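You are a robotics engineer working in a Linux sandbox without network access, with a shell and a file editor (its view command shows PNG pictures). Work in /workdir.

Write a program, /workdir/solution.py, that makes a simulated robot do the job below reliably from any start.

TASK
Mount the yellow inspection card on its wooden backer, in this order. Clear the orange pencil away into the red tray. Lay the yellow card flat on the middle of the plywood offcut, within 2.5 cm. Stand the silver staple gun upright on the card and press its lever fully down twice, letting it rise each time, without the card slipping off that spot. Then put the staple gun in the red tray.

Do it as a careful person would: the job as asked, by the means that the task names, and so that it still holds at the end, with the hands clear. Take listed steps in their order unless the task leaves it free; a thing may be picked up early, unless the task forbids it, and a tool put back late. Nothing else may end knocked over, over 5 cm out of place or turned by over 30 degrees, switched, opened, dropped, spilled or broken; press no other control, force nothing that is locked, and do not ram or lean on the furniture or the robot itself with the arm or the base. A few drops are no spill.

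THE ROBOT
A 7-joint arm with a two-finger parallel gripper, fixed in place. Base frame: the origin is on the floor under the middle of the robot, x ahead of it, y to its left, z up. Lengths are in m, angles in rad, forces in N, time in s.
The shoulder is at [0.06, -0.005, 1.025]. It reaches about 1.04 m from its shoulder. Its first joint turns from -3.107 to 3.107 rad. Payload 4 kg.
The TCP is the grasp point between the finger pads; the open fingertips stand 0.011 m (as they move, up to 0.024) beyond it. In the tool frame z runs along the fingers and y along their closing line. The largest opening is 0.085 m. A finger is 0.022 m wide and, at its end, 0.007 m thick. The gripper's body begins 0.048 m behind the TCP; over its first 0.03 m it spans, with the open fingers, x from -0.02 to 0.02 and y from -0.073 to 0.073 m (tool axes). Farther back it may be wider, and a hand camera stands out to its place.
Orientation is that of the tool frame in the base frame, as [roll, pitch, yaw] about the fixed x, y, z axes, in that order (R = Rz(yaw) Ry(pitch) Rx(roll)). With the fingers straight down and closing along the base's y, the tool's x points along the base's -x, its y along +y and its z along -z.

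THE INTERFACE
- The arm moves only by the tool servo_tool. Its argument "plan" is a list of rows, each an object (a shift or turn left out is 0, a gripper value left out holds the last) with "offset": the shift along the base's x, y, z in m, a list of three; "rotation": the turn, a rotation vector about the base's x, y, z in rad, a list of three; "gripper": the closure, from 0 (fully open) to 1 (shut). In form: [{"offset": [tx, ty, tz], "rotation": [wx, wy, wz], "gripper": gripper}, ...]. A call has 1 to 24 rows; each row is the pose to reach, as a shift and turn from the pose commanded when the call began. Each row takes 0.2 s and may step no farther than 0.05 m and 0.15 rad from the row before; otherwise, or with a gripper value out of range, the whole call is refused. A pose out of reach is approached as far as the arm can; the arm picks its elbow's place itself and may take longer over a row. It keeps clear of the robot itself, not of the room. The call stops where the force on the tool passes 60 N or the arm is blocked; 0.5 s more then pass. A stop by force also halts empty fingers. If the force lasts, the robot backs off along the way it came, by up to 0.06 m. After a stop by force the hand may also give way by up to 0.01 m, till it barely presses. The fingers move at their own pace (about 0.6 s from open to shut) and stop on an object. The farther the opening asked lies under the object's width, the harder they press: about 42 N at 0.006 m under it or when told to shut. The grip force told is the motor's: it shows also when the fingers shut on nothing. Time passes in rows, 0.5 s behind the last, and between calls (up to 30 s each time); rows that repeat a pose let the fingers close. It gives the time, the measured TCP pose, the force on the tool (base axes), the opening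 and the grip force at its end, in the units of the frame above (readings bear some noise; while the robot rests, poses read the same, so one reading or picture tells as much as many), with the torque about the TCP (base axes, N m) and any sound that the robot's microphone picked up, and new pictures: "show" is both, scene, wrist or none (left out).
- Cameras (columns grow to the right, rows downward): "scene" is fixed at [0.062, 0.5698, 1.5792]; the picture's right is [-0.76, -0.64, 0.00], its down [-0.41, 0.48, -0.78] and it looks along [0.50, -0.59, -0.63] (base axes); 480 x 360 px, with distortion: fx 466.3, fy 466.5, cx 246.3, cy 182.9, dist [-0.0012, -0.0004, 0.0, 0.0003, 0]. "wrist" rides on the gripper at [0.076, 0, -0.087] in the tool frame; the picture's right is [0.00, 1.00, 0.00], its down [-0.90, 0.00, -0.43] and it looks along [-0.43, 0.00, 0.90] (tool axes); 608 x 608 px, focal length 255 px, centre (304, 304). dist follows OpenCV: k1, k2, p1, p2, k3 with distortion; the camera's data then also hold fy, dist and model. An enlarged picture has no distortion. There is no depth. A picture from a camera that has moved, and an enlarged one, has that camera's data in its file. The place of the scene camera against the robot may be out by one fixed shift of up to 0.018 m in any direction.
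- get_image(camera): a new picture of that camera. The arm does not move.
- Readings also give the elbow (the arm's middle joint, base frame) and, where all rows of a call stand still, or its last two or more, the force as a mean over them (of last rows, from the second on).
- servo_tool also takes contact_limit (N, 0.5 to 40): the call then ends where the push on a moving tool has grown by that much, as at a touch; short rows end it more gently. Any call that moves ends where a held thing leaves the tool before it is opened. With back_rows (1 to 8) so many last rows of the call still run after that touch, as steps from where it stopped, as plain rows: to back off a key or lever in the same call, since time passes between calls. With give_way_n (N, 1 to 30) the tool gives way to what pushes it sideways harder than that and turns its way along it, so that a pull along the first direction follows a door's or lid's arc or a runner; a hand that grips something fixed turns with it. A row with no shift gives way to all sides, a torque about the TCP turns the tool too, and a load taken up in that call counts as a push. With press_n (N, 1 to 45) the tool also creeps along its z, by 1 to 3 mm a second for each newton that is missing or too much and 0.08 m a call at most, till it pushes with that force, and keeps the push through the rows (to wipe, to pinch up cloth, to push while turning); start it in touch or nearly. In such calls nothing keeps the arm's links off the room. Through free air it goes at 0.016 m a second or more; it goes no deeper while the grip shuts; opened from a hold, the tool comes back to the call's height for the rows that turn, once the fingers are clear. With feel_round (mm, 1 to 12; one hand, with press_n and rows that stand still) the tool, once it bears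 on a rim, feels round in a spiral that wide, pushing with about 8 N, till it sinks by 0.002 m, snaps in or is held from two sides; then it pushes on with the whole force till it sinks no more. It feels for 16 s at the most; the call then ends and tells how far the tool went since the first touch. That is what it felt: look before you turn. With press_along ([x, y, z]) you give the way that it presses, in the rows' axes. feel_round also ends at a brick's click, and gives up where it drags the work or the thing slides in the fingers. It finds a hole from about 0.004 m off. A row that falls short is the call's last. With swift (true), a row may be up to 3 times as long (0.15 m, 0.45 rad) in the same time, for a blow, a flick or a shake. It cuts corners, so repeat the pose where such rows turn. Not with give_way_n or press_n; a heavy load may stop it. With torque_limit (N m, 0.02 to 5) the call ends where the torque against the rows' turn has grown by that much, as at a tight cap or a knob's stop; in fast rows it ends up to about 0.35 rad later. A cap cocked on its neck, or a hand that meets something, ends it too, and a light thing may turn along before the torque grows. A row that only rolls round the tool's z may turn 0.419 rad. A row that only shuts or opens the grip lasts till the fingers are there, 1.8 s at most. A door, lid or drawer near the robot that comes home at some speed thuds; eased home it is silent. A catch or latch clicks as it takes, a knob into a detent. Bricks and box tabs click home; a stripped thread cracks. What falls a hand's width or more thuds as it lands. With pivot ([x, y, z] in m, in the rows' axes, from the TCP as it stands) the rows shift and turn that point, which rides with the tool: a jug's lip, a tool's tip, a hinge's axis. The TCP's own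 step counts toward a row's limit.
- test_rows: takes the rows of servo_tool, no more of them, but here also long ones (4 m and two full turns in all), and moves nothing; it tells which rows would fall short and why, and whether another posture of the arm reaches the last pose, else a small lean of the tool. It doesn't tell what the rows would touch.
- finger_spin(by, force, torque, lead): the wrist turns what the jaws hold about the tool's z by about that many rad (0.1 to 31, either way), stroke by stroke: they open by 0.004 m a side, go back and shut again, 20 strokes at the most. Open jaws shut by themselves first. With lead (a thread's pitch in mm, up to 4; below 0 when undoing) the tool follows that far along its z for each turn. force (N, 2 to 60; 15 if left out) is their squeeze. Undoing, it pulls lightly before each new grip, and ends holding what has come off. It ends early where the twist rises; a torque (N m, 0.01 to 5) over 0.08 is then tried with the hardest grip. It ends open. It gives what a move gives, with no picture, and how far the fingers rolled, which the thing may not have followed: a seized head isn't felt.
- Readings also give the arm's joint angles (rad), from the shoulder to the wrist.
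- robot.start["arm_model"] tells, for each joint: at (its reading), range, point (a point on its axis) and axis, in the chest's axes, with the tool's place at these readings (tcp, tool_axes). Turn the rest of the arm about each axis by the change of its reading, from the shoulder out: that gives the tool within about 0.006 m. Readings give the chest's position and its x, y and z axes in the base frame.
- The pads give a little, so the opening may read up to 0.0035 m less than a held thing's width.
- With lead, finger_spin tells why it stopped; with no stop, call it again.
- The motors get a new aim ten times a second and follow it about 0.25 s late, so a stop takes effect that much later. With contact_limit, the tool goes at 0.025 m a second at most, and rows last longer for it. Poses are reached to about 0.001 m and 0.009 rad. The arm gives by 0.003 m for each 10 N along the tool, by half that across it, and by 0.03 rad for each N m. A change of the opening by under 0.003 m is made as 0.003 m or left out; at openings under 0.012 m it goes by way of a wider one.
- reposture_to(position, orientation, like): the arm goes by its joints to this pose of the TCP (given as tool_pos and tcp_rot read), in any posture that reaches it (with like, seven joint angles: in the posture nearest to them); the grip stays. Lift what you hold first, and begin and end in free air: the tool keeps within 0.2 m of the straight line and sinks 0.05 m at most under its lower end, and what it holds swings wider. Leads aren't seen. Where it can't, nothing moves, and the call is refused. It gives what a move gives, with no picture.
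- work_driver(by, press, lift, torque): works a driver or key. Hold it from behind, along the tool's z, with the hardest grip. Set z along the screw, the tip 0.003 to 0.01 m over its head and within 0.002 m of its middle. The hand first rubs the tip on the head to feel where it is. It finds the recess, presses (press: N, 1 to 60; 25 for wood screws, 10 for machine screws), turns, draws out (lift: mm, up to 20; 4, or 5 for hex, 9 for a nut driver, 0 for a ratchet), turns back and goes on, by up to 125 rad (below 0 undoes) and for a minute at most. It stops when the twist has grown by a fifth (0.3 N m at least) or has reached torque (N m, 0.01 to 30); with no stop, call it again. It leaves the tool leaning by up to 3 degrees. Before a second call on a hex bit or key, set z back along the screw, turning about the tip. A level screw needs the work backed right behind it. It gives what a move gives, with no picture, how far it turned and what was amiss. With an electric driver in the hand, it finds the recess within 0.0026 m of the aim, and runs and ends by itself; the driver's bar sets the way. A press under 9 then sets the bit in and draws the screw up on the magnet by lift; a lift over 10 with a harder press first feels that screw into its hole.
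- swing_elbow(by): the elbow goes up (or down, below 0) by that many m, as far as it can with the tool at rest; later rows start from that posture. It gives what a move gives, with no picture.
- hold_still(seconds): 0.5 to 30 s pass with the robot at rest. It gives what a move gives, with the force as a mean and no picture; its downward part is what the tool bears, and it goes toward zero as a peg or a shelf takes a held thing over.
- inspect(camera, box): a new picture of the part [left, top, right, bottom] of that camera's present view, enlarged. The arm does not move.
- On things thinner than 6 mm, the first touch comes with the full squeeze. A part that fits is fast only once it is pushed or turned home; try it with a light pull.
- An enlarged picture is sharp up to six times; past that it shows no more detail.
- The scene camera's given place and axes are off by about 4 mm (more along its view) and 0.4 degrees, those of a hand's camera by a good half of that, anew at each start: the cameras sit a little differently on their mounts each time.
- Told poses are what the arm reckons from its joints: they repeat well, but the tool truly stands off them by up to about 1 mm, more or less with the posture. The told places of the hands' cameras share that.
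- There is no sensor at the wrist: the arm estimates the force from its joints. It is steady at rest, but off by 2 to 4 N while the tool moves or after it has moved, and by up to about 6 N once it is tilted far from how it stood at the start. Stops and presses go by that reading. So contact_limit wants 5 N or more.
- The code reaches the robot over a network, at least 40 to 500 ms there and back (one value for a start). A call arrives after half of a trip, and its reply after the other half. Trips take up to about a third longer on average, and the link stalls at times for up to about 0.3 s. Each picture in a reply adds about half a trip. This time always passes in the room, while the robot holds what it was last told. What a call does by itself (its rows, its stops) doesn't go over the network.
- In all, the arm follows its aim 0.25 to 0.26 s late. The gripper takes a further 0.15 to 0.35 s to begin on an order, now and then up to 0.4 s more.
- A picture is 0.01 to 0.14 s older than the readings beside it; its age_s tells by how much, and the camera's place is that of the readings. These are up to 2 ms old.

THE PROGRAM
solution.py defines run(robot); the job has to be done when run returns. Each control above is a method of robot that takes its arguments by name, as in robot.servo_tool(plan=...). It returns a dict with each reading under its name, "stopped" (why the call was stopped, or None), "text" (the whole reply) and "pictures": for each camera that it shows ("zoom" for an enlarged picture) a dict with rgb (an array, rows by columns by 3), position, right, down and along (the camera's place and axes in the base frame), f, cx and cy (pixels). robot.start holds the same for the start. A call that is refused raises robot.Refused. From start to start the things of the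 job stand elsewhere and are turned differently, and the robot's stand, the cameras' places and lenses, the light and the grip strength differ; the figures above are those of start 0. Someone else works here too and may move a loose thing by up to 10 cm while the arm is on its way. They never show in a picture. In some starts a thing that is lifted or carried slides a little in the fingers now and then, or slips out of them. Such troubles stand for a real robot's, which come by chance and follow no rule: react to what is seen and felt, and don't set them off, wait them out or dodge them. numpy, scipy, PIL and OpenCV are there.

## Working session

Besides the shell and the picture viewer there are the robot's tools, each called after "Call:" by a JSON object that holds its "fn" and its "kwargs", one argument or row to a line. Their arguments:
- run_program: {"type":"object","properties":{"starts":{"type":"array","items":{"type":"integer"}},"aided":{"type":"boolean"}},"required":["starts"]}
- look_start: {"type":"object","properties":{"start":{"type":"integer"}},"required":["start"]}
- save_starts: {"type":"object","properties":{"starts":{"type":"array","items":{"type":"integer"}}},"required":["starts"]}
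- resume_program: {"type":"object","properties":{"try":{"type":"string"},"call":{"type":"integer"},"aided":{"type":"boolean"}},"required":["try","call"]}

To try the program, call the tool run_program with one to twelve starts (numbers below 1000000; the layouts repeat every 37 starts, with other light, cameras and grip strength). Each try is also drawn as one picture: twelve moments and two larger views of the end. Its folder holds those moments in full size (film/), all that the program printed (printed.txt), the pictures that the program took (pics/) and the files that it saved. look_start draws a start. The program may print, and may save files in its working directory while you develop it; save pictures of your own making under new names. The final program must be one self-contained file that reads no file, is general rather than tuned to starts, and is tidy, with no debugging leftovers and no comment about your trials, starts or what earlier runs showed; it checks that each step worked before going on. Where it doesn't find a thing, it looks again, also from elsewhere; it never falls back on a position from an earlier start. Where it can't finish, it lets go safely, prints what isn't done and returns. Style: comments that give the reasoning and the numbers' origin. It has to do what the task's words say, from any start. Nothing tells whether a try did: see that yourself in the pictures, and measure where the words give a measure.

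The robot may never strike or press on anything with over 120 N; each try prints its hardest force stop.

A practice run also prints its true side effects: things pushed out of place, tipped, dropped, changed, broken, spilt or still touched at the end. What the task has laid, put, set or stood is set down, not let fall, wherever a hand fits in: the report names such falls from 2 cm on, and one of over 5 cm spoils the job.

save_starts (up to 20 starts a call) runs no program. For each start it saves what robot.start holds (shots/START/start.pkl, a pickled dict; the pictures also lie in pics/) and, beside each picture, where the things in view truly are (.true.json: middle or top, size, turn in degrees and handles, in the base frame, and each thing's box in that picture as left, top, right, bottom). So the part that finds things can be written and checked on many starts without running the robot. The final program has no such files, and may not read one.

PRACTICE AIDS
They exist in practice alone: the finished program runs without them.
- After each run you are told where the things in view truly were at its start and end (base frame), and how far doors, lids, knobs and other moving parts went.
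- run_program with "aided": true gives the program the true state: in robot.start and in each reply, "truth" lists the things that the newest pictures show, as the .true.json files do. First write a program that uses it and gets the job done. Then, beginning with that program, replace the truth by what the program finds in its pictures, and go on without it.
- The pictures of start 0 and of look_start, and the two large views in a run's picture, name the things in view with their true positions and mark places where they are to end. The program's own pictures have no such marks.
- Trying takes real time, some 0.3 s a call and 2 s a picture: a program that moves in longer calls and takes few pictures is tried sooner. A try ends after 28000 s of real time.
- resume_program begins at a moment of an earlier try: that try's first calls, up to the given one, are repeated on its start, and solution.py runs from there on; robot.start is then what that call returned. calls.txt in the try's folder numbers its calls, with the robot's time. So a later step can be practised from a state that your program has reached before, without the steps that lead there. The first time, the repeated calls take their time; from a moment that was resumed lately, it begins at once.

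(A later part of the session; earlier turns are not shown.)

Call:
{"fn": "run_program", "kwargs": {
  "starts": [308,309,310,311,312,313,314,315,316,317,318,319]
}}

```text
start 308: the program ran to its end; ended at 420 s after 224 calls; force stops 0; side effects: none; picture: runs/025_start308/film.png
truly, at the start (base frame, m): carpenter pencil middle [0.42, 0.019, 0.902], turned -90.0 degrees; punch list tray top [0.634, 0.326, 0.884], turned 1.0 degrees; inspection placard middle [0.785, -0.104, 0.881], turned 0.0 degrees; plywood offcut middle [0.42, 0.031, 0.889], turned -112.0 degrees; staple gun middle [0.576, -0.007, 0.93], turned 108.0 degrees; staple gun lever middle [0.579, -0.017, 1.003], turned to -0.0 degrees (shut 0.0, open 17.0); impact driver direction switch middle [0.744, 0.099, 1.126], turned to 0.0 degrees (shut 0.0, open 50.0); impact driver chuck middle [0.759, 0.184, 1.088], turned to -0.0 degrees (shut 0.0, open 360.0); impact driver middle [0.748, 0.12, 1.028], turned 80.0 degrees; impact driver trigger middle [0.756, 0.166, 1.029], slid to -0.0 (shut 0.0, open 0.008); punch list tray middle [0.634, 0.326, 0.91], turned 1.0 degrees; cordless drill chuck middle [0.822, 0.121, 1.088], turned to 0.0 degrees (shut 0.0, open 360.0); battery pack release button middle [0.76, 0.192, 0.921], turned to -0.0 degrees (shut 0.0, open 14.0); battery pack middle [0.75, 0.133, 0.909], turned 80.0 degrees
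truly, at the end (base frame, m): carpenter pencil middle [0.645, 0.295, 0.888], turned 1.0 degrees; punch list tray top [0.634, 0.326, 0.884], turned 1.0 degrees; inspection placard middle [0.423, 0.031, 0.899], turned 61.0 degrees; plywood offcut middle [0.422, 0.031, 0.889], turned -112.0 degrees; staple gun middle [0.633, 0.336, 0.934], turned -179.0 degrees; staple gun lever middle [0.643, 0.336, 1.007], turned to -0.0 degrees (shut 0.0, open 17.0); impact driver direction switch middle [0.744, 0.099, 1.126], turned to 0.0 degrees (shut 0.0, open 50.0); impact driver middle [0.748, 0.12, 1.028], turned 80.0 degrees; impact driver chuck middle [0.759, 0.184, 1.088], turned to -0.0 degrees (shut 0.0, open 360.0); punch list tray middle [0.634, 0.326, 0.91], turned 1.0 degrees; battery pack middle [0.75, 0.133, 0.909], turned 80.0 degrees
truly, parts that move: staple gun lever turns from 0 (shut) to 17 (open) degrees: -0 at the start, -0 to 17 on the way, -0 at the end; impact driver direction switch turns from 0 (shut) to 50 (open) degrees: 0 at the start, 0 to 0 on the way, 0 at the end; impact driver chuck turns from 0 (shut) to 360 (open) degrees: -0 at the start, -0 to -0 on the way, -0 at the end; impact driver trigger slides from 0 (shut) to 8 (open) mm: -0 at the start, -0 to -0 on the way, -0 at the end; cordless drill chuck turns from 0 (shut) to 360 (open) degrees: 0 at the start, 0 to 0 on the way, 0 at the end; battery pack release button turns from 0 (shut) to 14 (open) degrees: -0 at the start, -0 to -0 on the way, -0 at the end; cordless drill direction switch turns from 0 (shut) to 50 (open) degrees: -0 at the start, -0 to -0 on the way, -0 at the end; cordless drill trigger slides from 0 (shut) to 8 (open) mm: -0 at the start, -0 to -0 on the way,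 -0 at the end
Done.

start 309: the program ran to its end; ended at 396 s after 190 calls; force stops 0; side effects: none; picture: runs/025_start309/film.png
truly, at the start (base frame, m): carpenter pencil middle [0.42, -0.031, 0.902], turned -90.0 degrees; punch list tray top [0.59, 0.25, 0.884], turned 0.0 degrees; inspection placard middle [0.649, -0.136, 0.881], turned 0.0 degrees; plywood offcut middle [0.42, -0.019, 0.889], turned -112.0 degrees; staple gun middle [0.59, 0.03, 0.93], turned -90.0 degrees; staple gun lever middle [0.59, 0.04, 1.003], turned to -0.0 degrees (shut 0.0, open 17.0); punch list tray middle [0.59, 0.25, 0.91], turned 0.0 degrees; impact driver chuck middle [0.759, 0.134, 1.088], turned to -0.0 degrees (shut 0.0, open 360.0); impact driver direction switch middle [0.744, 0.049, 1.126], turned to 0.0 degrees (shut 0.0, open 50.0); impact driver trigger middle [0.756, 0.116, 1.029], slid to -0.0 (shut 0.0, open 0.008); impact driver middle [0.748, 0.07, 1.028], turned 80.0 degrees; cordless drill chuck middle [0.822, 0.071, 1.088], turned to 0.0 degrees (shut 0.0, open 360.0); battery pack release button middle [0.76, 0.142, 0.921], turned to -0.0 degrees (shut 0.0, open 14.0); battery pack middle [0.75, 0.083, 0.909], turned 80.0 degrees
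truly, at the end (base frame, m): carpenter pencil middle [0.579, 0.282, 0.888], turned 179.0 degrees; punch list tray top [0.59, 0.25, 0.884], turned 0.0 degrees; inspection placard middle [0.425, -0.015, 0.899], turned 53.0 degrees; plywood offcut middle [0.422, -0.019, 0.889], turned -113.0 degrees; staple gun middle [0.592, 0.232, 0.934], turned 0.0 degrees; staple gun lever middle [0.582, 0.232, 1.007], turned to -0.0 degrees (shut 0.0, open 17.0); punch list tray middle [0.59, 0.25, 0.91], turned 0.0 degrees; impact driver direction switch middle [0.744, 0.049, 1.126], turned to 0.0 degrees (shut 0.0, open 50.0); impact driver middle [0.748, 0.07, 1.028], turned 80.0 degrees; impact driver chuck middle [0.759, 0.134, 1.088], turned to -0.0 degrees (shut 0.0, open 360.0); impact driver trigger middle [0.756, 0.116, 1.029], slid to -0.0 (shut 0.0, open 0.008); battery pack middle [0.75, 0.083, 0.909], turned 80.0 degrees; cordless drill chuck middle [0.822, 0.071, 1.088], turned to 0.0 degrees (shut 0.0, open 360.0); cordless drill trigger middle [0.837, 0.031, 1.029], slid to -0.0 (shut 0.0, open 0.008)
truly, parts that move: staple gun lever turns from 0 (shut) to 17 (open) degrees: -0 at the start, -0 to 17 on the way, -0 at the end; impact driver chuck turns from 0 (shut) to 360 (open) degrees: -0 at the start, -0 to -0 on the way, -0 at the end; impact driver direction switch turns from 0 (shut) to 50 (open) degrees: 0 at the start, 0 to 0 on the way, 0 at the end; impact driver trigger slides from 0 (shut) to 8 (open) mm: -0 at the start, -0 to -0 on the way, -0 at the end; cordless drill chuck turns from 0 (shut) to 360 (open) degrees: 0 at the start, 0 to 0 on the way, 0 at the end; battery pack release button turns from 0 (shut) to 14 (open) degrees: -0 at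 the start, -0 to -0 on the way, -0 at the end; cordless drill direction switch turns from 0 (shut) to 50 (open) degrees: -0 at the start, -0 to -0 on the way, -0 at the end; cordless drill trigger slides from 0 (shut) to 8 (open) mm: -0 at the start, -0 to -0 on the way, -0 at the end
Done.

start 310: the program ran to its end; ended at 476 s after 221 calls; force stops 0; side effects: none; picture: runs/025_start310/film.png
truly, at the start (base frame, m): carpenter pencil middle [0.42, 0.019, 0.902], turned -90.0 degrees; punch list tray top [0.721, 0.343, 0.884], turned -174.0 degrees; inspection placard middle [0.619, -0.102, 0.881], turned 0.0 degrees; plywood offcut middle [0.42, 0.031, 0.889], turned -112.0 degrees; staple gun middle [0.585, 0.06, 0.93], turned 74.0 degrees; staple gun lever middle [0.582, 0.05, 1.003], turned to -0.0 degrees (shut 0.0, open 17.0); impact driver chuck middle [0.759, 0.184, 1.088], turned to -0.0 degrees (shut 0.0, open 360.0); impact driver direction switch middle [0.744, 0.099, 1.126], turned to 0.0 degrees (shut 0.0, open 50.0); impact driver middle [0.748, 0.12, 1.028], turned 80.0 degrees; pipe wrench middle [0.495, 0.669, 1.095], turned -32.0 degrees
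truly, at the end (base frame, m): carpenter pencil middle [0.735, 0.314, 0.888], turned 7.0 degrees; inspection placard middle [0.426, 0.03, 0.899], turned 53.0 degrees; plywood offcut middle [0.423, 0.031, 0.889], turned -112.0 degrees; staple gun middle [0.716, 0.349, 0.934], turned -174.0 degrees; staple gun lever middle [0.726, 0.35, 1.007], turned to -0.0 degrees (shut 0.0, open 17.0); impact driver direction switch middle [0.744, 0.099, 1.126], turned to 0.0 degrees (shut 0.0, open 50.0); impact driver middle [0.748, 0.12, 1.028], turned 80.0 degrees; impact driver chuck middle [0.759, 0.184, 1.088], turned to -0.0 degrees (shut 0.0, open 360.0); battery pack middle [0.75, 0.133, 0.909], turned 80.0 degrees; cordless drill chuck middle [0.822, 0.121, 1.088], turned to 0.0 degrees (shut 0.0, open 360.0); cordless drill middle [0.852, 0.038, 1.028], turned 110.0 degrees; cordless drill direction switch middle [0.86, 0.017, 1.126], turned to -0.0 degrees (shut 0.0, open 50.0); end cabinet top drawer middle [0.64, 0.025, 0.714], slid to 0.0 (shut 0.0, open 0.4)
truly, parts that move: staple gun lever turns from 0 (shut) to 17 (open) degrees: -0 at the start, -0 to 17 on the way, -0 at the end; impact driver chuck turns from 0 (shut) to 360 (open) degrees: -0 at the start, -0 to -0 on the way, -0 at the end; impact driver direction switch turns from 0 (shut) to 50 (open) degrees: 0 at the start, 0 to 0 on the way, 0 at the end; impact driver trigger slides from 0 (shut) to 8 (open) mm: -0 at the start, -0 to -0 on the way, -0 at the end; cordless drill direction switch turns from 0 (shut) to 50 (open) degrees: -0 at the start, -0 to -0 on the way, -0 at the end; cordless drill chuck turns from 0 (shut) to 360 (open) degrees: 0 at the start, 0 to 0 on the way, 0 at the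 end; battery pack release button turns from 0 (shut) to 14 (open) degrees: -0 at the start, -0 to -0 on the way, -0 at the end; cordless drill trigger slides from 0 (shut) to 8 (open) mm: -0 at the start, -0 to -0 on the way, -0 at the end
Done.

start 311: the program ran to its end; ended at 458 s after 219 calls; force stops 0; side effects: none; picture: runs/025_start311/film.png
truly, at the start (base frame, m): carpenter pencil middle [0.42, -0.031, 0.902], turned -90.0 degrees; punch list tray top [0.612, 0.284, 0.884], turned 175.0 degrees; inspection placard middle [0.658, -0.152, 0.881], turned 0.0 degrees; plywood offcut middle [0.42, -0.019, 0.889], turned -112.0 degrees; staple gun middle [0.603, -0.002, 0.93], turned 63.0 degrees; staple gun lever middle [0.598, -0.011, 1.003], turned to -0.0 degrees (shut 0.0, open 17.0); punch list tray middle [0.612, 0.284, 0.91], turned 175.0 degrees; impact driver chuck middle [0.759, 0.134, 1.088], turned to -0.0 degrees (shut 0.0, open 360.0); impact driver direction switch middle [0.744, 0.049, 1.126], turned to 0.0 degrees (shut 0.0, open 50.0); impact driver trigger middle [0.756, 0.116, 1.029], slid to -0.0 (shut 0.0, open 0.008); impact driver middle [0.748, 0.07, 1.028], turned 80.0 degrees; pipe wrench middle [0.495, 0.619, 1.095], turned -32.0 degrees
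truly, at the end (base frame, m): carpenter pencil middle [0.62, 0.257, 0.888], turned -6.0 degrees; punch list tray top [0.612, 0.284, 0.884], turned 175.0 degrees; inspection placard middle [0.421, -0.014, 0.899], turned 55.0 degrees; plywood offcut middle [0.422, -0.019, 0.889], turned -112.0 degrees; staple gun middle [0.611, 0.292, 0.934], turned -6.0 degrees; staple gun lever middle [0.601, 0.293, 1.007], turned to -0.0 degrees (shut 0.0, open 17.0); impact driver direction switch middle [0.744, 0.049, 1.126], turned to 0.0 degrees (shut 0.0, open 50.0); impact driver middle [0.748, 0.07, 1.028], turned 80.0 degrees; impact driver chuck middle [0.759, 0.134, 1.088], turned to -0.0 degrees (shut 0.0, open 360.0); battery pack middle [0.75, 0.083, 0.909], turned 80.0 degrees
truly, parts that move: staple gun lever turns from 0 (shut) to 17 (open) degrees: -0 at the start, -0 to 17 on the way, -0 at the end; impact driver chuck turns from 0 (shut) to 360 (open) degrees: -0 at the start, -0 to -0 on the way, -0 at the end; impact driver direction switch turns from 0 (shut) to 50 (open) degrees: 0 at the start, 0 to 0 on the way, 0 at the end; impact driver trigger slides from 0 (shut) to 8 (open) mm: -0 at the start, -0 to -0 on the way, -0 at the end; cordless drill chuck turns from 0 (shut) to 360 (open) degrees: 0 at the start, 0 to 0 on the way, 0 at the end; cordless drill direction switch turns from 0 (shut) to 50 (open) degrees: -0 at the start, -0 to -0 on the way, -0 at the end; battery pack release button turns from 0 (shut) to 14 (open) degrees: -0 at the start, -0 to -0 on the way, -0 at the end; cordless drill trigger slides from 0 (shut) to 8 (open) mm: -0 at the start, -0 to -0 on the way, -0 at the end
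Done.

start 312: the program ran to its end; ended at 436 s after 208 calls; force stops 0; side effects: none; picture: runs/025_start312/film.png
truly, at the start (base frame, m): carpenter pencil middle [0.42, -0.031, 0.902], turned -90.0 degrees; punch list tray top [0.59, 0.25, 0.884], turned 0.0 degrees; inspection placard middle [0.678, -0.147, 0.881], turned 0.0 degrees; plywood offcut middle [0.42, -0.019, 0.889], turned -112.0 degrees; staple gun middle [0.625, 0.055, 0.93], turned 119.0 degrees; staple gun lever middle [0.63, 0.046, 1.003], turned to -0.0 degrees (shut 0.0, open 17.0); punch list tray middle [0.59, 0.25, 0.91], turned 0.0 degrees; impact driver chuck middle [0.759, 0.134, 1.088], turned to -0.0 degrees (shut 0.0, open 360.0); impact driver direction switch middle [0.744, 0.049, 1.126], turned to 0.0 degrees (shut 0.0, open 50.0); impact driver trigger middle [0.756, 0.116, 1.029], slid to -0.0 (shut 0.0, open 0.008); impact driver middle [0.748, 0.07, 1.028], turned 80.0 degrees; pipe wrench middle [0.495, 0.619, 1.095], turned -32.0 degrees
truly, at the end (base frame, m): punch list tray top [0.59, 0.25, 0.884], turned 0.0 degrees; inspection placard middle [0.421, -0.019, 0.899], turned 54.0 degrees; plywood offcut middle [0.423, -0.019, 0.889], turned -112.0 degrees; staple gun middle [0.59, 0.231, 0.934], turned 180.0 degrees; staple gun lever middle [0.6, 0.231, 1.007], turned to -0.0 degrees (shut 0.0, open 17.0); impact driver direction switch middle [0.744, 0.049, 1.126], turned to 0.0 degrees (shut 0.0, open 50.0); impact driver middle [0.748, 0.07, 1.028], turned 80.0 degrees; impact driver chuck middle [0.759, 0.134, 1.088], turned to -0.0 degrees (shut 0.0, open 360.0); punch list tray middle [0.59, 0.25, 0.91], turned 0.0 degrees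; battery pack middle [0.75, 0.083, 0.909], turned 80.0 degrees
truly, parts that move: staple gun lever turns from 0 (shut) to 17 (open) degrees: -0 at the start, -0 to 17 on the way, -0 at the end; impact driver chuck turns from 0 (shut) to 360 (open) degrees: -0 at the start, -0 to -0 on the way, -0 at the end; impact driver direction switch turns from 0 (shut) to 50 (open) degrees: 0 at the start, 0 to 0 on the way, 0 at the end; impact driver trigger slides from 0 (shut) to 8 (open) mm: -0 at the start, -0 to -0 on the way, -0 at the end; cordless drill chuck turns from 0 (shut) to 360 (open) degrees: 0 at the start, 0 to 0 on the way, 0 at the end; cordless drill direction switch turns from 0 (shut) to 50 (open) degrees: -0 at the start, -0 to -0 on the way, -0 at the end; cordless drill trigger slides from 0 (shut) to 8 (open) mm: -0 at the start, -0 to -0 on the way, -0 at the end; battery pack release button turns from 0 (shut) to 14 (open) degrees: -0 at the start, -0 to -0 on the way, -0 at the end
Done.

start 313: the program ran to its end; ended at 422 s after 192 calls; force stops 0; side effects: none; picture: runs/025_start313/film.png
truly, at the start (base frame, m): carpenter pencil middle [0.47, 0.019, 0.902], turned -90.0 degrees; punch list tray top [0.481, 0.336, 0.884], turned 1.0 degrees; inspection placard middle [0.754, -0.098, 0.881], turned 0.0 degrees; plywood offcut middle [0.47, 0.031, 0.889], turned -112.0 degrees; staple gun middle [0.62, 0.126, 0.93], turned -88.0 degrees; staple gun lever middle [0.62, 0.136, 1.003], turned to -0.0 degrees (shut 0.0, open 17.0); punch list tray middle [0.481, 0.336, 0.91], turned 1.0 degrees; impact driver direction switch middle [0.794, 0.099, 1.126], turned to 0.0 degrees (shut 0.0, open 50.0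)
truly, at the end (base frame, m): carpenter pencil middle [0.492, 0.366, 0.888], turned 1.0 degrees; punch list tray top [0.481, 0.336, 0.884], turned 1.0 degrees; inspection placard middle [0.476, 0.037, 0.899], turned 54.0 degrees; plywood offcut middle [0.472, 0.031, 0.889], turned -113.0 degrees; staple gun middle [0.481, 0.319, 0.934], turned 1.0 degrees; staple gun lever middle [0.471, 0.319, 1.007], turned to -0.0 degrees (shut 0.0, open 17.0); punch list tray middle [0.481, 0.336, 0.91], turned 1.0 degrees; impact driver direction switch middle [0.794, 0.099, 1.126], turned to 0.0 degrees (shut 0.0, open 50.0); impact driver middle [0.798, 0.12, 1.028], turned 80.0 degrees; impact driver trigger middle [0.806, 0.166, 1.029], slid to -0.0 (shut 0.0, open 0.008); impact driver chuck middle [0.809, 0.184, 1.088], turned to -0.0 degrees (shut 0.0, open 360.0); battery pack middle [0.8, 0.133, 0.909], turned 80.0 degrees
truly, parts that move: staple gun lever turns from 0 (shut) to 17 (open) degrees: -0 at the start, -0 to 17 on the way, -0 at the end; impact driver direction switch turns from 0 (shut) to 50 (open) degrees: 0 at the start, 0 to 0 on the way, 0 at the end; cordless drill direction switch turns from 0 (shut) to 50 (open) degrees: -0 at the start, -0 to -0 on the way, -0 at the end; cordless drill chuck turns from 0 (shut) to 360 (open) degrees: 0 at the start, 0 to 0 on the way, 0 at the end; impact driver chuck turns from 0 (shut) to 360 (open) degrees: -0 at the start, -0 to -0 on the way, -0 at the end; impact driver trigger slides from 0 (shut) to 8 (open) mm: -0 at the start, -0 to -0 on the way, -0 at the end; battery pack release button turns from 0 (shut) to 14 (open) degrees: -0 at the start, -0 to -0 on the way, -0 at the end; cordless drill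 trigger slides from 0 (shut) to 8 (open) mm: -0 at the start, -0 to -0 on the way, -0 at the end
Done.

start 314: the program ran to its end; ended at 387 s after 199 calls; force stops 0; side effects: none; picture: runs/025_start314/film.png
truly, at the start (base frame, m): carpenter pencil middle [0.42, -0.031, 0.902], turned -90.0 degrees; punch list tray top [0.487, 0.282, 0.884], turned -175.0 degrees; inspection placard middle [0.749, -0.149, 0.881], turned 0.0 degrees; plywood offcut middle [0.42, -0.019, 0.889], turned -112.0 degrees; staple gun middle [0.6, -0.055, 0.93], turned 67.0 degrees; staple gun lever middle [0.596, -0.064, 1.003], turned to -0.0 degrees (shut 0.0, open 17.0); impact driver direction switch middle [0.744, 0.049, 1.126], turned to 0.0 degrees (shut 0.0, open 50.0); impact driver middle [0.748, 0.07, 1.028], turned 80.0 degrees
truly, at the end (base frame, m): carpenter pencil middle [0.499, 0.312, 0.888], turned 5.0 degrees; punch list tray top [0.487, 0.282, 0.884], turned -175.0 degrees; inspection placard middle [0.426, -0.01, 0.899], turned 47.0 degrees; plywood offcut middle [0.422, -0.019, 0.889], turned -112.0 degrees; staple gun middle [0.491, 0.26, 0.934], turned -175.0 degrees; staple gun lever middle [0.501, 0.261, 1.007], turned to -0.0 degrees (shut 0.0, open 17.0); impact driver direction switch middle [0.744, 0.049, 1.126], turned to 0.0 degrees (shut 0.0, open 50.0); impact driver middle [0.748, 0.07, 1.028], turned 80.0 degrees; punch list tray middle [0.487, 0.282, 0.91], turned -175.0 degrees; impact driver chuck middle [0.759, 0.134, 1.088], turned to -0.0 degrees (shut 0.0, open 360.0); battery pack middle [0.75, 0.083, 0.909], turned 80.0 degrees
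truly, parts that move: staple gun lever turns from 0 (shut) to 17 (open) degrees: -0 at the start, -0 to 17 on the way, -0 at the end; impact driver direction switch turns from 0 (shut) to 50 (open) degrees: 0 at the start, 0 to 0 on the way, 0 at the end; impact driver chuck turns from 0 (shut) to 360 (open) degrees: -0 at the start, -0 to -0 on the way, -0 at the end; cordless drill chuck turns from 0 (shut) to 360 (open) degrees: 0 at the start, 0 to 0 on the way, 0 at the end; impact driver trigger slides from 0 (shut) to 8 (open) mm: -0 at the start, -0 to -0 on the way, -0 at the end; cordless drill direction switch turns from 0 (shut) to 50 (open) degrees: -0 at the start, -0 to -0 on the way, -0 at the end; battery pack release button turns from 0 (shut) to 14 (open) degrees: -0 at the start, -0 to -0 on the way, -0 at the end; cordless drill trigger slides from 0 (shut) to 8 (open) mm: -0 at the start, -0 to -0 on the way, -0 at the end
Done.

start 315: the program ran to its end; ended at 511 s after 252 calls; force stops 0; side effects: none; picture: runs/025_start315/film.png
truly, at the start (base frame, m): carpenter pencil middle [0.47, -0.081, 0.902], turned -90.0 degrees; punch list tray top [0.64, 0.2, 0.884], turned 0.0 degrees; inspection placard middle [0.77, -0.187, 0.881], turned 0.0 degrees; plywood offcut middle [0.47, -0.069, 0.889], turned -112.0 degrees; staple gun middle [0.657, -0.036, 0.93], turned -87.0 degrees; staple gun lever middle [0.656, -0.026, 1.003], turned to -0.0 degrees (shut 0.0, open 17.0)
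truly, at the end (base frame, m): carpenter pencil middle [0.652, 0.23, 0.888], turned 0.0 degrees; punch list tray top [0.64, 0.2, 0.884], turned 0.0 degrees; inspection placard middle [0.473, -0.071, 0.899], turned 46.0 degrees; plywood offcut middle [0.472, -0.069, 0.889], turned -112.0 degrees; staple gun middle [0.638, 0.178, 0.934], turned 0.0 degrees; staple gun lever middle [0.628, 0.178, 1.007], turned to -0.0 degrees (shut 0.0, open 17.0); impact driver direction switch middle [0.794, -0.001, 1.126], turned to 0.0 degrees (shut 0.0, open 50.0); punch list tray middle [0.64, 0.2, 0.91], turned 0.0 degrees; impact driver middle [0.798, 0.02, 1.028], turned 80.0 degrees; impact driver trigger middle [0.806, 0.066, 1.029], slid to -0.0 (shut 0.0, open 0.008); impact driver chuck middle [0.809, 0.084, 1.088], turned to -0.0 degrees (shut 0.0, open 360.0); battery pack middle [0.8, 0.033, 0.909], turned 80.0 degrees; battery pack release button middle [0.81, 0.092, 0.921], turned to -0.0 degrees (shut 0.0, open 14.0)
truly, parts that move: staple gun lever turns from 0 (shut) to 17 (open) degrees: -0 at the start, -0 to 17 on the way, -0 at the end; impact driver direction switch turns from 0 (shut) to 50 (open) degrees: 0 at the start, 0 to 0 on the way, 0 at the end; impact driver chuck turns from 0 (shut) to 360 (open) degrees: -0 at the start, -0 to -0 on the way, -0 at the end; impact driver trigger slides from 0 (shut) to 8 (open) mm: -0 at the start, -0 to -0 on the way, -0 at the end; cordless drill chuck turns from 0 (shut) to 360 (open) degrees: 0 at the start, 0 to 0 on the way, 0 at the end; battery pack release button turns from 0 (shut) to 14 (open) degrees: -0 at the start, -0 to -0 on the way, -0 at the end; cordless drill direction switch turns from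 0 (shut) to 50 (open) degrees: -0 at the start, -0 to -0 on the way, -0 at the end; battery pack release button turns from 0 (shut) to 14 (open) degrees: -0 at the start, -0 to -0 on the way, -0 at the end
Setback: the jaws shut to 0 mm, which is not the card. Looking again.
Done.

start 316: the program ran to its end; ended at 421 s after 198 calls; force stops 0; side effects: none; picture: runs/025_start316/film.png
truly, at the start (base frame, m): carpenter pencil middle [0.47, -0.031, 0.902], turned -90.0 degrees; punch list tray top [0.535, 0.268, 0.884], turned 168.0 degrees; inspection placard middle [0.817, -0.155, 0.881], turned 0.0 degrees; plywood offcut middle [0.47, -0.019, 0.889], turned -112.0 degrees; staple gun middle [0.626, -0.017, 0.93], turned -86.0 degrees; staple gun lever middle [0.625, -0.007, 1.003], turned to -0.0 degrees (shut 0.0, open 17.0); impact driver direction switch middle [0.794, 0.049, 1.126], turned to 0.0 degrees (shut 0.0, open 50.0)
truly, at the end (base frame, m): carpenter pencil middle [0.553, 0.294, 0.888], turned -12.0 degrees; punch list tray top [0.535, 0.268, 0.884], turned 168.0 degrees; inspection placard middle [0.475, -0.019, 0.899], turned 54.0 degrees; plywood offcut middle [0.472, -0.019, 0.889], turned -113.0 degrees; staple gun middle [0.53, 0.249, 0.934], turned -12.0 degrees; staple gun lever middle [0.521, 0.251, 1.007], turned to -0.0 degrees (shut 0.0, open 17.0); punch list tray middle [0.535, 0.268, 0.91], turned 168.0 degrees; impact driver direction switch middle [0.794, 0.049, 1.126], turned to 0.0 degrees (shut 0.0, open 50.0); impact driver middle [0.798, 0.07, 1.028], turned 80.0 degrees; impact driver chuck middle [0.809, 0.134, 1.088], turned to -0.0 degrees (shut 0.0, open 360.0); battery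 pack middle [0.8, 0.083, 0.909], turned 80.0 degrees
truly, parts that move: staple gun lever turns from 0 (shut) to 17 (open) degrees: -0 at the start, -0 to 17 on the way, -0 at the end; impact driver direction switch turns from 0 (shut) to 50 (open) degrees: 0 at the start, 0 to 0 on the way, 0 at the end; impact driver chuck turns from 0 (shut) to 360 (open) degrees: -0 at the start, -0 to -0 on the way, -0 at the end; impact driver trigger slides from 0 (shut) to 8 (open) mm: -0 at the start, -0 to -0 on the way, -0 at the end; cordless drill chuck turns from 0 (shut) to 360 (open) degrees: 0 at the start, 0 to 0 on the way, 0 at the end; cordless drill direction switch turns from 0 (shut) to 50 (open) degrees: -0 at the start, -0 to -0 on the way, -0 at the end; battery pack release button turns from 0 (shut) to 14 (open) degrees: -0 at the start, -0 to -0 on the way, -0 at the end; cordless drill trigger slides from 0 (shut) to 8 (open) mm: -0 at the start, -0 to -0 on the way, -0 at the end
Done.

start 317: the program ran to its end; ended at 448 s after 195 calls; force stops 0; side effects: none; picture: runs/025_start317/film.png
truly, at the start (base frame, m): carpenter pencil middle [0.469, 0.08, 0.902], turned 180.0 degrees; punch list tray top [0.75, -0.09, 0.884], turned -90.0 degrees; inspection placard middle [0.361, -0.384, 0.881], turned -90.0 degrees; plywood offcut middle [0.481, 0.08, 0.889], turned 158.0 degrees; staple gun middle [0.53, -0.09, 0.93], turned 180.0 degrees; staple gun lever middle [0.54, -0.09, 1.003], turned to -0.0 degrees (shut 0.0, open 17.0); impact driver direction switch middle [0.549, -0.244, 1.126], turned to 0.0 degrees (shut 0.0, open 50.0); cordless drill direction switch middle [0.467, -0.36, 1.126], turned to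 -0.0 degrees (shut 0.0, open 50.0); cordless drill middle [0.488, -0.352, 1.028], turned 20.0 degrees; impact driver middle [0.57, -0.248, 1.028], turned -10.0 degrees; cordless drill chuck middle [0.571, -0.322, 1.088], turned to 0.0 degrees (shut 0.0, open 360.0); impact driver chuck middle [0.634, -0.259, 1.088], turned to -0.0 degrees (shut 0.0, open 360.0); impact driver trigger middle [0.616, -0.256, 1.029], slid to -0.0 (shut 0.0, open 0.008); battery pack middle [0.499, -0.348, 0.909], turned 20.0 degrees; battery pack middle [0.583, -0.25, 0.909], turned -10.0 degrees; battery pack release button middle [0.642, -0.261, 0.921], turned to -0.0 degrees (shut 0.0, open 14.0)
truly, at the end (base frame, m): carpenter pencil middle [0.78, -0.104, 0.888], turned -90.0 degrees; punch list tray top [0.75, -0.09, 0.884], turned -90.0 degrees; inspection placard middle [0.361, -0.384, 0.881], turned -90.0 degrees; plywood offcut middle [0.481, 0.08, 0.889], turned 158.0 degrees; staple gun middle [0.53, -0.09, 0.93], turned 180.0 degrees; staple gun lever middle [0.54, -0.09, 1.003], turned to -0.0 degrees (shut 0.0, open 17.0); cordless drill direction switch middle [0.468, -0.368, 1.126], turned to -0.0 degrees (shut 0.0, open 50.0); cordless drill middle [0.488, -0.359, 1.028], turned 25.0 degrees; battery pack middle [0.499, -0.354, 0.909], turned 25.0 degrees; cordless drill chuck middle [0.568, -0.322, 1.088], turned to 0.0 degrees (shut 0.0, open 360.0); impact driver direction switch middle [0.549, -0.244, 1.126], turned to 0.0 degrees (shut 0.0, open 50.0); impact driver middle [0.57, -0.248, 1.028], turned -10.0 degrees; impact driver trigger middle [0.616, -0.256, 1.029], slid to -0.0 (shut 0.0, open 0.008); impact driver chuck middle [0.634, -0.259, 1.088],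 turned to -0.0 degrees (shut 0.0, open 360.0); battery pack middle [0.583, -0.25, 0.909], turned -10.0 degrees; battery pack release button middle [0.642, -0.261, 0.921], turned to -0.0 degrees (shut 0.0, open 14.0)
truly, parts that move: staple gun lever turns from 0 (shut) to 17 (open) degrees: -0 at the start, -0 to -0 on the way, -0 at the end; impact driver direction switch turns from 0 (shut) to 50 (open) degrees: 0 at the start, 0 to 0 on the way, 0 at the end; cordless drill direction switch turns from 0 (shut) to 50 (open) degrees: -0 at the start, -0 to 1.3 on the way, -0 at the end; cordless drill chuck turns from 0 (shut) to 360 (open) degrees: 0 at the start, 0 to 0 on the way, 0 at the end; impact driver chuck turns from 0 (shut) to 360 (open) degrees: -0 at the start, -0 to -0 on the way, -0 at the end; impact driver trigger slides from 0 (shut) to 8 (open) mm: -0 at the start, -0 to -0 on the way, -0 at the end; battery pack release button turns from 0 (shut) to 14 (open) degrees: -0 at the start, -0 to -0 on the way, -0 at the end; cordless drill trigger slides from 0 (shut) to 8 (open) mm: -0 at the start, -0 to -0 on the way, -0 at the end
tool changed by as much as was asked; the commanded pose now lies on the row's line, as far along as the tool got). Looking again.
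Setback: the hand met something (stopped in row 4: the force on the tool changed by as much as was asked; the commanded pose now lies on the row's line, as far along as the tool got). Looking again.
Setback: the hand met something (stopped in row 4: the force on the tool changed by as much as was asked; the commanded pose now lies on the row's line, as far along as the tool got). Looking again.
Setback: the hand met something (stopped in row 4: the force on the tool changed by as much as was asked; the commanded pose now lies on the row's line, as far along as the tool got). Looking again.
Setback: the hand met something (stopped in row 4: the force on the tool changed by as much as was asked; the commanded pose now lies on the row's line, as far along as the tool got). Looking again.
Setback: the hand met something (stopped in row 4: the force on the tool changed by as much as was asked; the commanded pose now lies on the row's line, as far along as the tool got). Looking again.
Setback: the hand met something (stopped in row 4: the force on the tool changed by as much as was asked; the commanded pose now lies on the row's line, as far along as the tool got). Looking again.
Setback: the hand met something (stopped in row 2: the force on the tool changed by as much as was asked; the commanded pose now lies on the row's line, as far along as the tool got). Looking again.
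Setback: the hand met something (stopped in row 4: the force on the tool changed by as much as was asked; the commanded pose now lies on the row's line, as far along as the tool got). Looking again.
Setback: the hand met something (stopped in row 4: the force on the tool changed by as much as was asked; the commanded pose now lies on the row's line, as far along as the tool got). Looking again.
Setback: the hand met something (stopped in row 4: the force on the tool changed by as much as was asked; the commanded pose now lies on the row's line, as far along as the tool got). Looking again.
Setback: the hand met something (stopped in row 4: the force on the tool changed by as much as was asked; the commanded pose now lies on the row's line, as far along as the tool got). Looking again.
Stopped, as too many tries went wrong. Not done: laying the card on the plywood; standing the staple gun on the card; pressing its lever twice; putting the staple gun in the tray.

start 318: the program ran to its end; ended at 431 s after 217 calls; force stops 0; side effects: none; picture: runs/025_start318/film.png
truly, at the start (base frame, m): carpenter pencil middle [0.42, -0.031, 0.902], turned -90.0 degrees; punch list tray top [0.581, 0.273, 0.884], turned -174.0 degrees; inspection placard middle [0.736, -0.136, 0.881], turned 0.0 degrees; plywood offcut middle [0.42, -0.019, 0.889], turned -112.0 degrees; staple gun middle [0.592, 0.011, 0.93], turned 88.0 degrees; staple gun lever middle [0.592, 0.001, 1.003], turned to -0.0 degrees (shut 0.0, open 17.0); impact driver direction switch middle [0.744, 0.049, 1.126], turned to 0.0 degrees (shut 0.0, open 50.0); impact driver middle [0.748, 0.07, 1.028], turned 80.0 degrees; impact driver chuck middle [0.759, 0.134, 1.088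], turned to -0.0 degrees (shut 0.0, open 360.0); punch list tray middle [0.581, 0.273, 0.91], turned -174.0 degrees
truly, at the end (base frame, m): carpenter pencil middle [0.573, 0.303, 0.888], turned -174.0 degrees; punch list tray top [0.581, 0.273, 0.884], turned -174.0 degrees; inspection placard middle [0.422, -0.018, 0.899], turned 52.0 degrees; plywood offcut middle [0.422, -0.019, 0.889], turned -112.0 degrees; staple gun middle [0.582, 0.253, 0.934], turned -174.0 degrees; staple gun lever middle [0.592, 0.254, 1.007], turned to -0.0 degrees (shut 0.0, open 17.0); impact driver direction switch middle [0.744, 0.049, 1.126], turned to 0.0 degrees (shut 0.0, open 50.0); impact driver middle [0.748, 0.07, 1.028], turned 80.0 degrees; impact driver chuck middle [0.759, 0.134, 1.088], turned to -0.0 degrees (shut 0.0, open 360.0); battery pack middle [0.75, 0.083, 0.909], turned 80.0 degrees
truly, parts that move: staple gun lever turns from 0 (shut) to 17 (open) degrees: -0 at the start, -0 to 17 on the way, -0 at the end; impact driver direction switch turns from 0 (shut) to 50 (open) degrees: 0 at the start, 0 to 0 on the way, 0 at the end; impact driver chuck turns from 0 (shut) to 360 (open) degrees: -0 at the start, -0 to -0 on the way, -0 at the end; impact driver trigger slides from 0 (shut) to 8 (open) mm: -0 at the start, -0 to -0 on the way, -0 at the end; cordless drill chuck turns from 0 (shut) to 360 (open) degrees: 0 at the start, 0 to 0 on the way, 0 at the end; cordless drill direction switch turns from 0 (shut) to 50 (open) degrees: -0 at the start, -0 to -0 on the way, -0 at the end; battery pack release button turns from 0 (shut) to 14 (open) degrees: -0 at the start, -0 to -0 on the way, -0 at the end; end cabinet top drawer slides from 0 (shut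) to 400 (open) mm: 0 at the start, 0 to 0 on the way, -0 at the end
Done.

start 319: the program ran to its end; ended at 412 s after 213 calls; force stops 0; side effects: none; picture: runs/025_start319/film.png
truly, at the start (base frame, m): carpenter pencil middle [0.47, -0.081, 0.902], turned -90.0 degrees; punch list tray top [0.709, 0.241, 0.884], turned 179.0 degrees; inspection placard middle [0.81, -0.196, 0.881], turned 0.0 degrees; plywood offcut middle [0.47, -0.069, 0.889], turned -112.0 degrees; staple gun middle [0.621, -0.038, 0.93], turned 103.0 degrees; staple gun lever middle [0.623, -0.048, 1.003], turned to -0.0 degrees (shut 0.0, open 17.0)
truly, at the end (base frame, m): carpenter pencil middle [0.719, 0.211, 0.888], turned -1.0 degrees; punch list tray top [0.709, 0.241, 0.884], turned 179.0 degrees; inspection placard middle [0.474, -0.071, 0.899], turned 46.0 degrees; plywood offcut middle [0.472, -0.069, 0.889], turned -112.0 degrees; staple gun middle [0.719, 0.25, 0.934], turned 179.0 degrees; staple gun lever middle [0.729, 0.25, 1.007], turned to -0.0 degrees (shut 0.0, open 17.0); impact driver direction switch middle [0.794, -0.001, 1.126], turned to 0.0 degrees (shut 0.0, open 50.0); impact driver middle [0.798, 0.02, 1.028], turned 80.0 degrees; impact driver chuck middle [0.809, 0.084, 1.088], turned to -0.0 degrees (shut 0.0, open 360.0)
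truly, parts that move: staple gun lever turns from 0 (shut) to 17 (open) degrees: -0 at the start, -0 to 17 on the way, -0 at the end; impact driver direction switch turns from 0 (shut) to 50 (open) degrees: 0 at the start, 0 to 0 on the way, 0 at the end; impact driver chuck turns from 0 (shut) to 360 (open) degrees: -0 at the start, -0 to -0 on the way, -0 at the end; impact driver trigger slides from 0 (shut) to 8 (open) mm: -0 at the start, -0 to -0 on the way, -0 at the end; cordless drill chuck turns from 0 (shut) to 360 (open) degrees: 0 at the start, 0 to 0 on the way, 0 at the end; battery pack release button turns from 0 (shut) to 14 (open) degrees: -0 at the start, -0 to -0 on the way, -0 at the end; cordless drill trigger slides from 0 (shut) to 8 (open) mm: -0 at the start, -0 to -0 on the way, -0 at the end; cordless drill direction switch turns from 0 (shut) to 50 (open) degrees: -0 at the start, -0 to -0 on the way, -0 at the end
Done.
```

```bash
cd /workdir && ls runs/025_start317 | head -50 && cat runs/025_start317/printed.txt | cut -c1-300 | head -40 && wc -l src/*.py
```

```text
calls.txt
film
film.png
log.txt
pics
printed.txt
solution.py
v001.pkl
v002.pkl
v003.pkl
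v004.pkl
v005.pkl
v006.pkl
v007.pkl
v008.pkl
v009.pkl
v010.pkl
v011.pkl
v012.pkl
v013.pkl
v014.pkl
v015.pkl
v016.pkl
v017.pkl
v018.pkl
v019.pkl
v020.pkl
v021.pkl
v022.pkl
v023.pkl
v024.pkl
v025.pkl
v026.pkl
v027.pkl
v028.pkl
v029.pkl
v030.pkl
v031.pkl
v032.pkl
v033.pkl
v034.pkl
v035.pkl
v036.pkl
Setback: the hand met something (stopped in row 4: the force on the tool changed by as much as was asked; the commanded pose now lies on the row's line, as far along as the tool got). Looking again.
Setback: the hand met something (stopped in row 4: the force on the tool changed by as much as was asked; the commanded pose now lies on the row's line, as far along as the tool got). Looking again.
Setback: the hand met something (stopped in row 4: the force on the tool changed by as much as was asked; the commanded pose now lies on the row's line, as far along as the tool got). Looking again.
Setback: the hand met something (stopped in row 4: the force on the tool changed by as much as was asked; the commanded pose now lies on the row's line, as far along as the tool got). Looking again.
Setback: the hand met something (stopped in row 4: the force on the tool changed by as much as was asked; the commanded pose now lies on the row's line, as far along as the tool got). Looking again.
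Setback: the hand met something (stopped in row 4: the force on the tool changed by as much as was asked; the commanded pose now lies on the row's line, as far along as the tool got). Looking again.
Setback: the hand met something (stopped in row 4: the force on the tool changed by as much as was asked; the commanded pose now lies on the row's line, as far along as the tool got). Looking again.
Setback: the hand met something (stopped in row 2: the force on the tool changed by as much as was asked; the commanded pose now lies on the row's line, as far along as the tool got). Looking again.
Setback: the hand met something (stopped in row 4: the force on the tool changed by as much as was asked; the commanded pose now lies on the row's line, as far along as the tool got). Looking again.
Setback: the hand met something (stopped in row 4: the force on the tool changed by as much as was asked; the commanded pose now lies on the row's line, as far along as the tool got). Looking again.
Setback: the hand met something (stopped in row 4: the force on the tool changed by as much as was asked; the commanded pose now lies on the row's line, as far along as the tool got). Looking again.
Setback: the hand met something (stopped in row 4: the force on the tool changed by as much as was asked; the commanded pose now lies on the row's line, as far along as the tool got). Looking again.
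Stopped, as too many tries went wrong. Not done: laying the card on the plywood; standing the staple gun on the card; pressing its lever twice; putting the staple gun in the tray.
  178 src/a_head.py
  140 src/b_arm.py
  207 src/c_room.py
  494 src/d_eyes.py
  823 src/e_job.py
 1842 total
```

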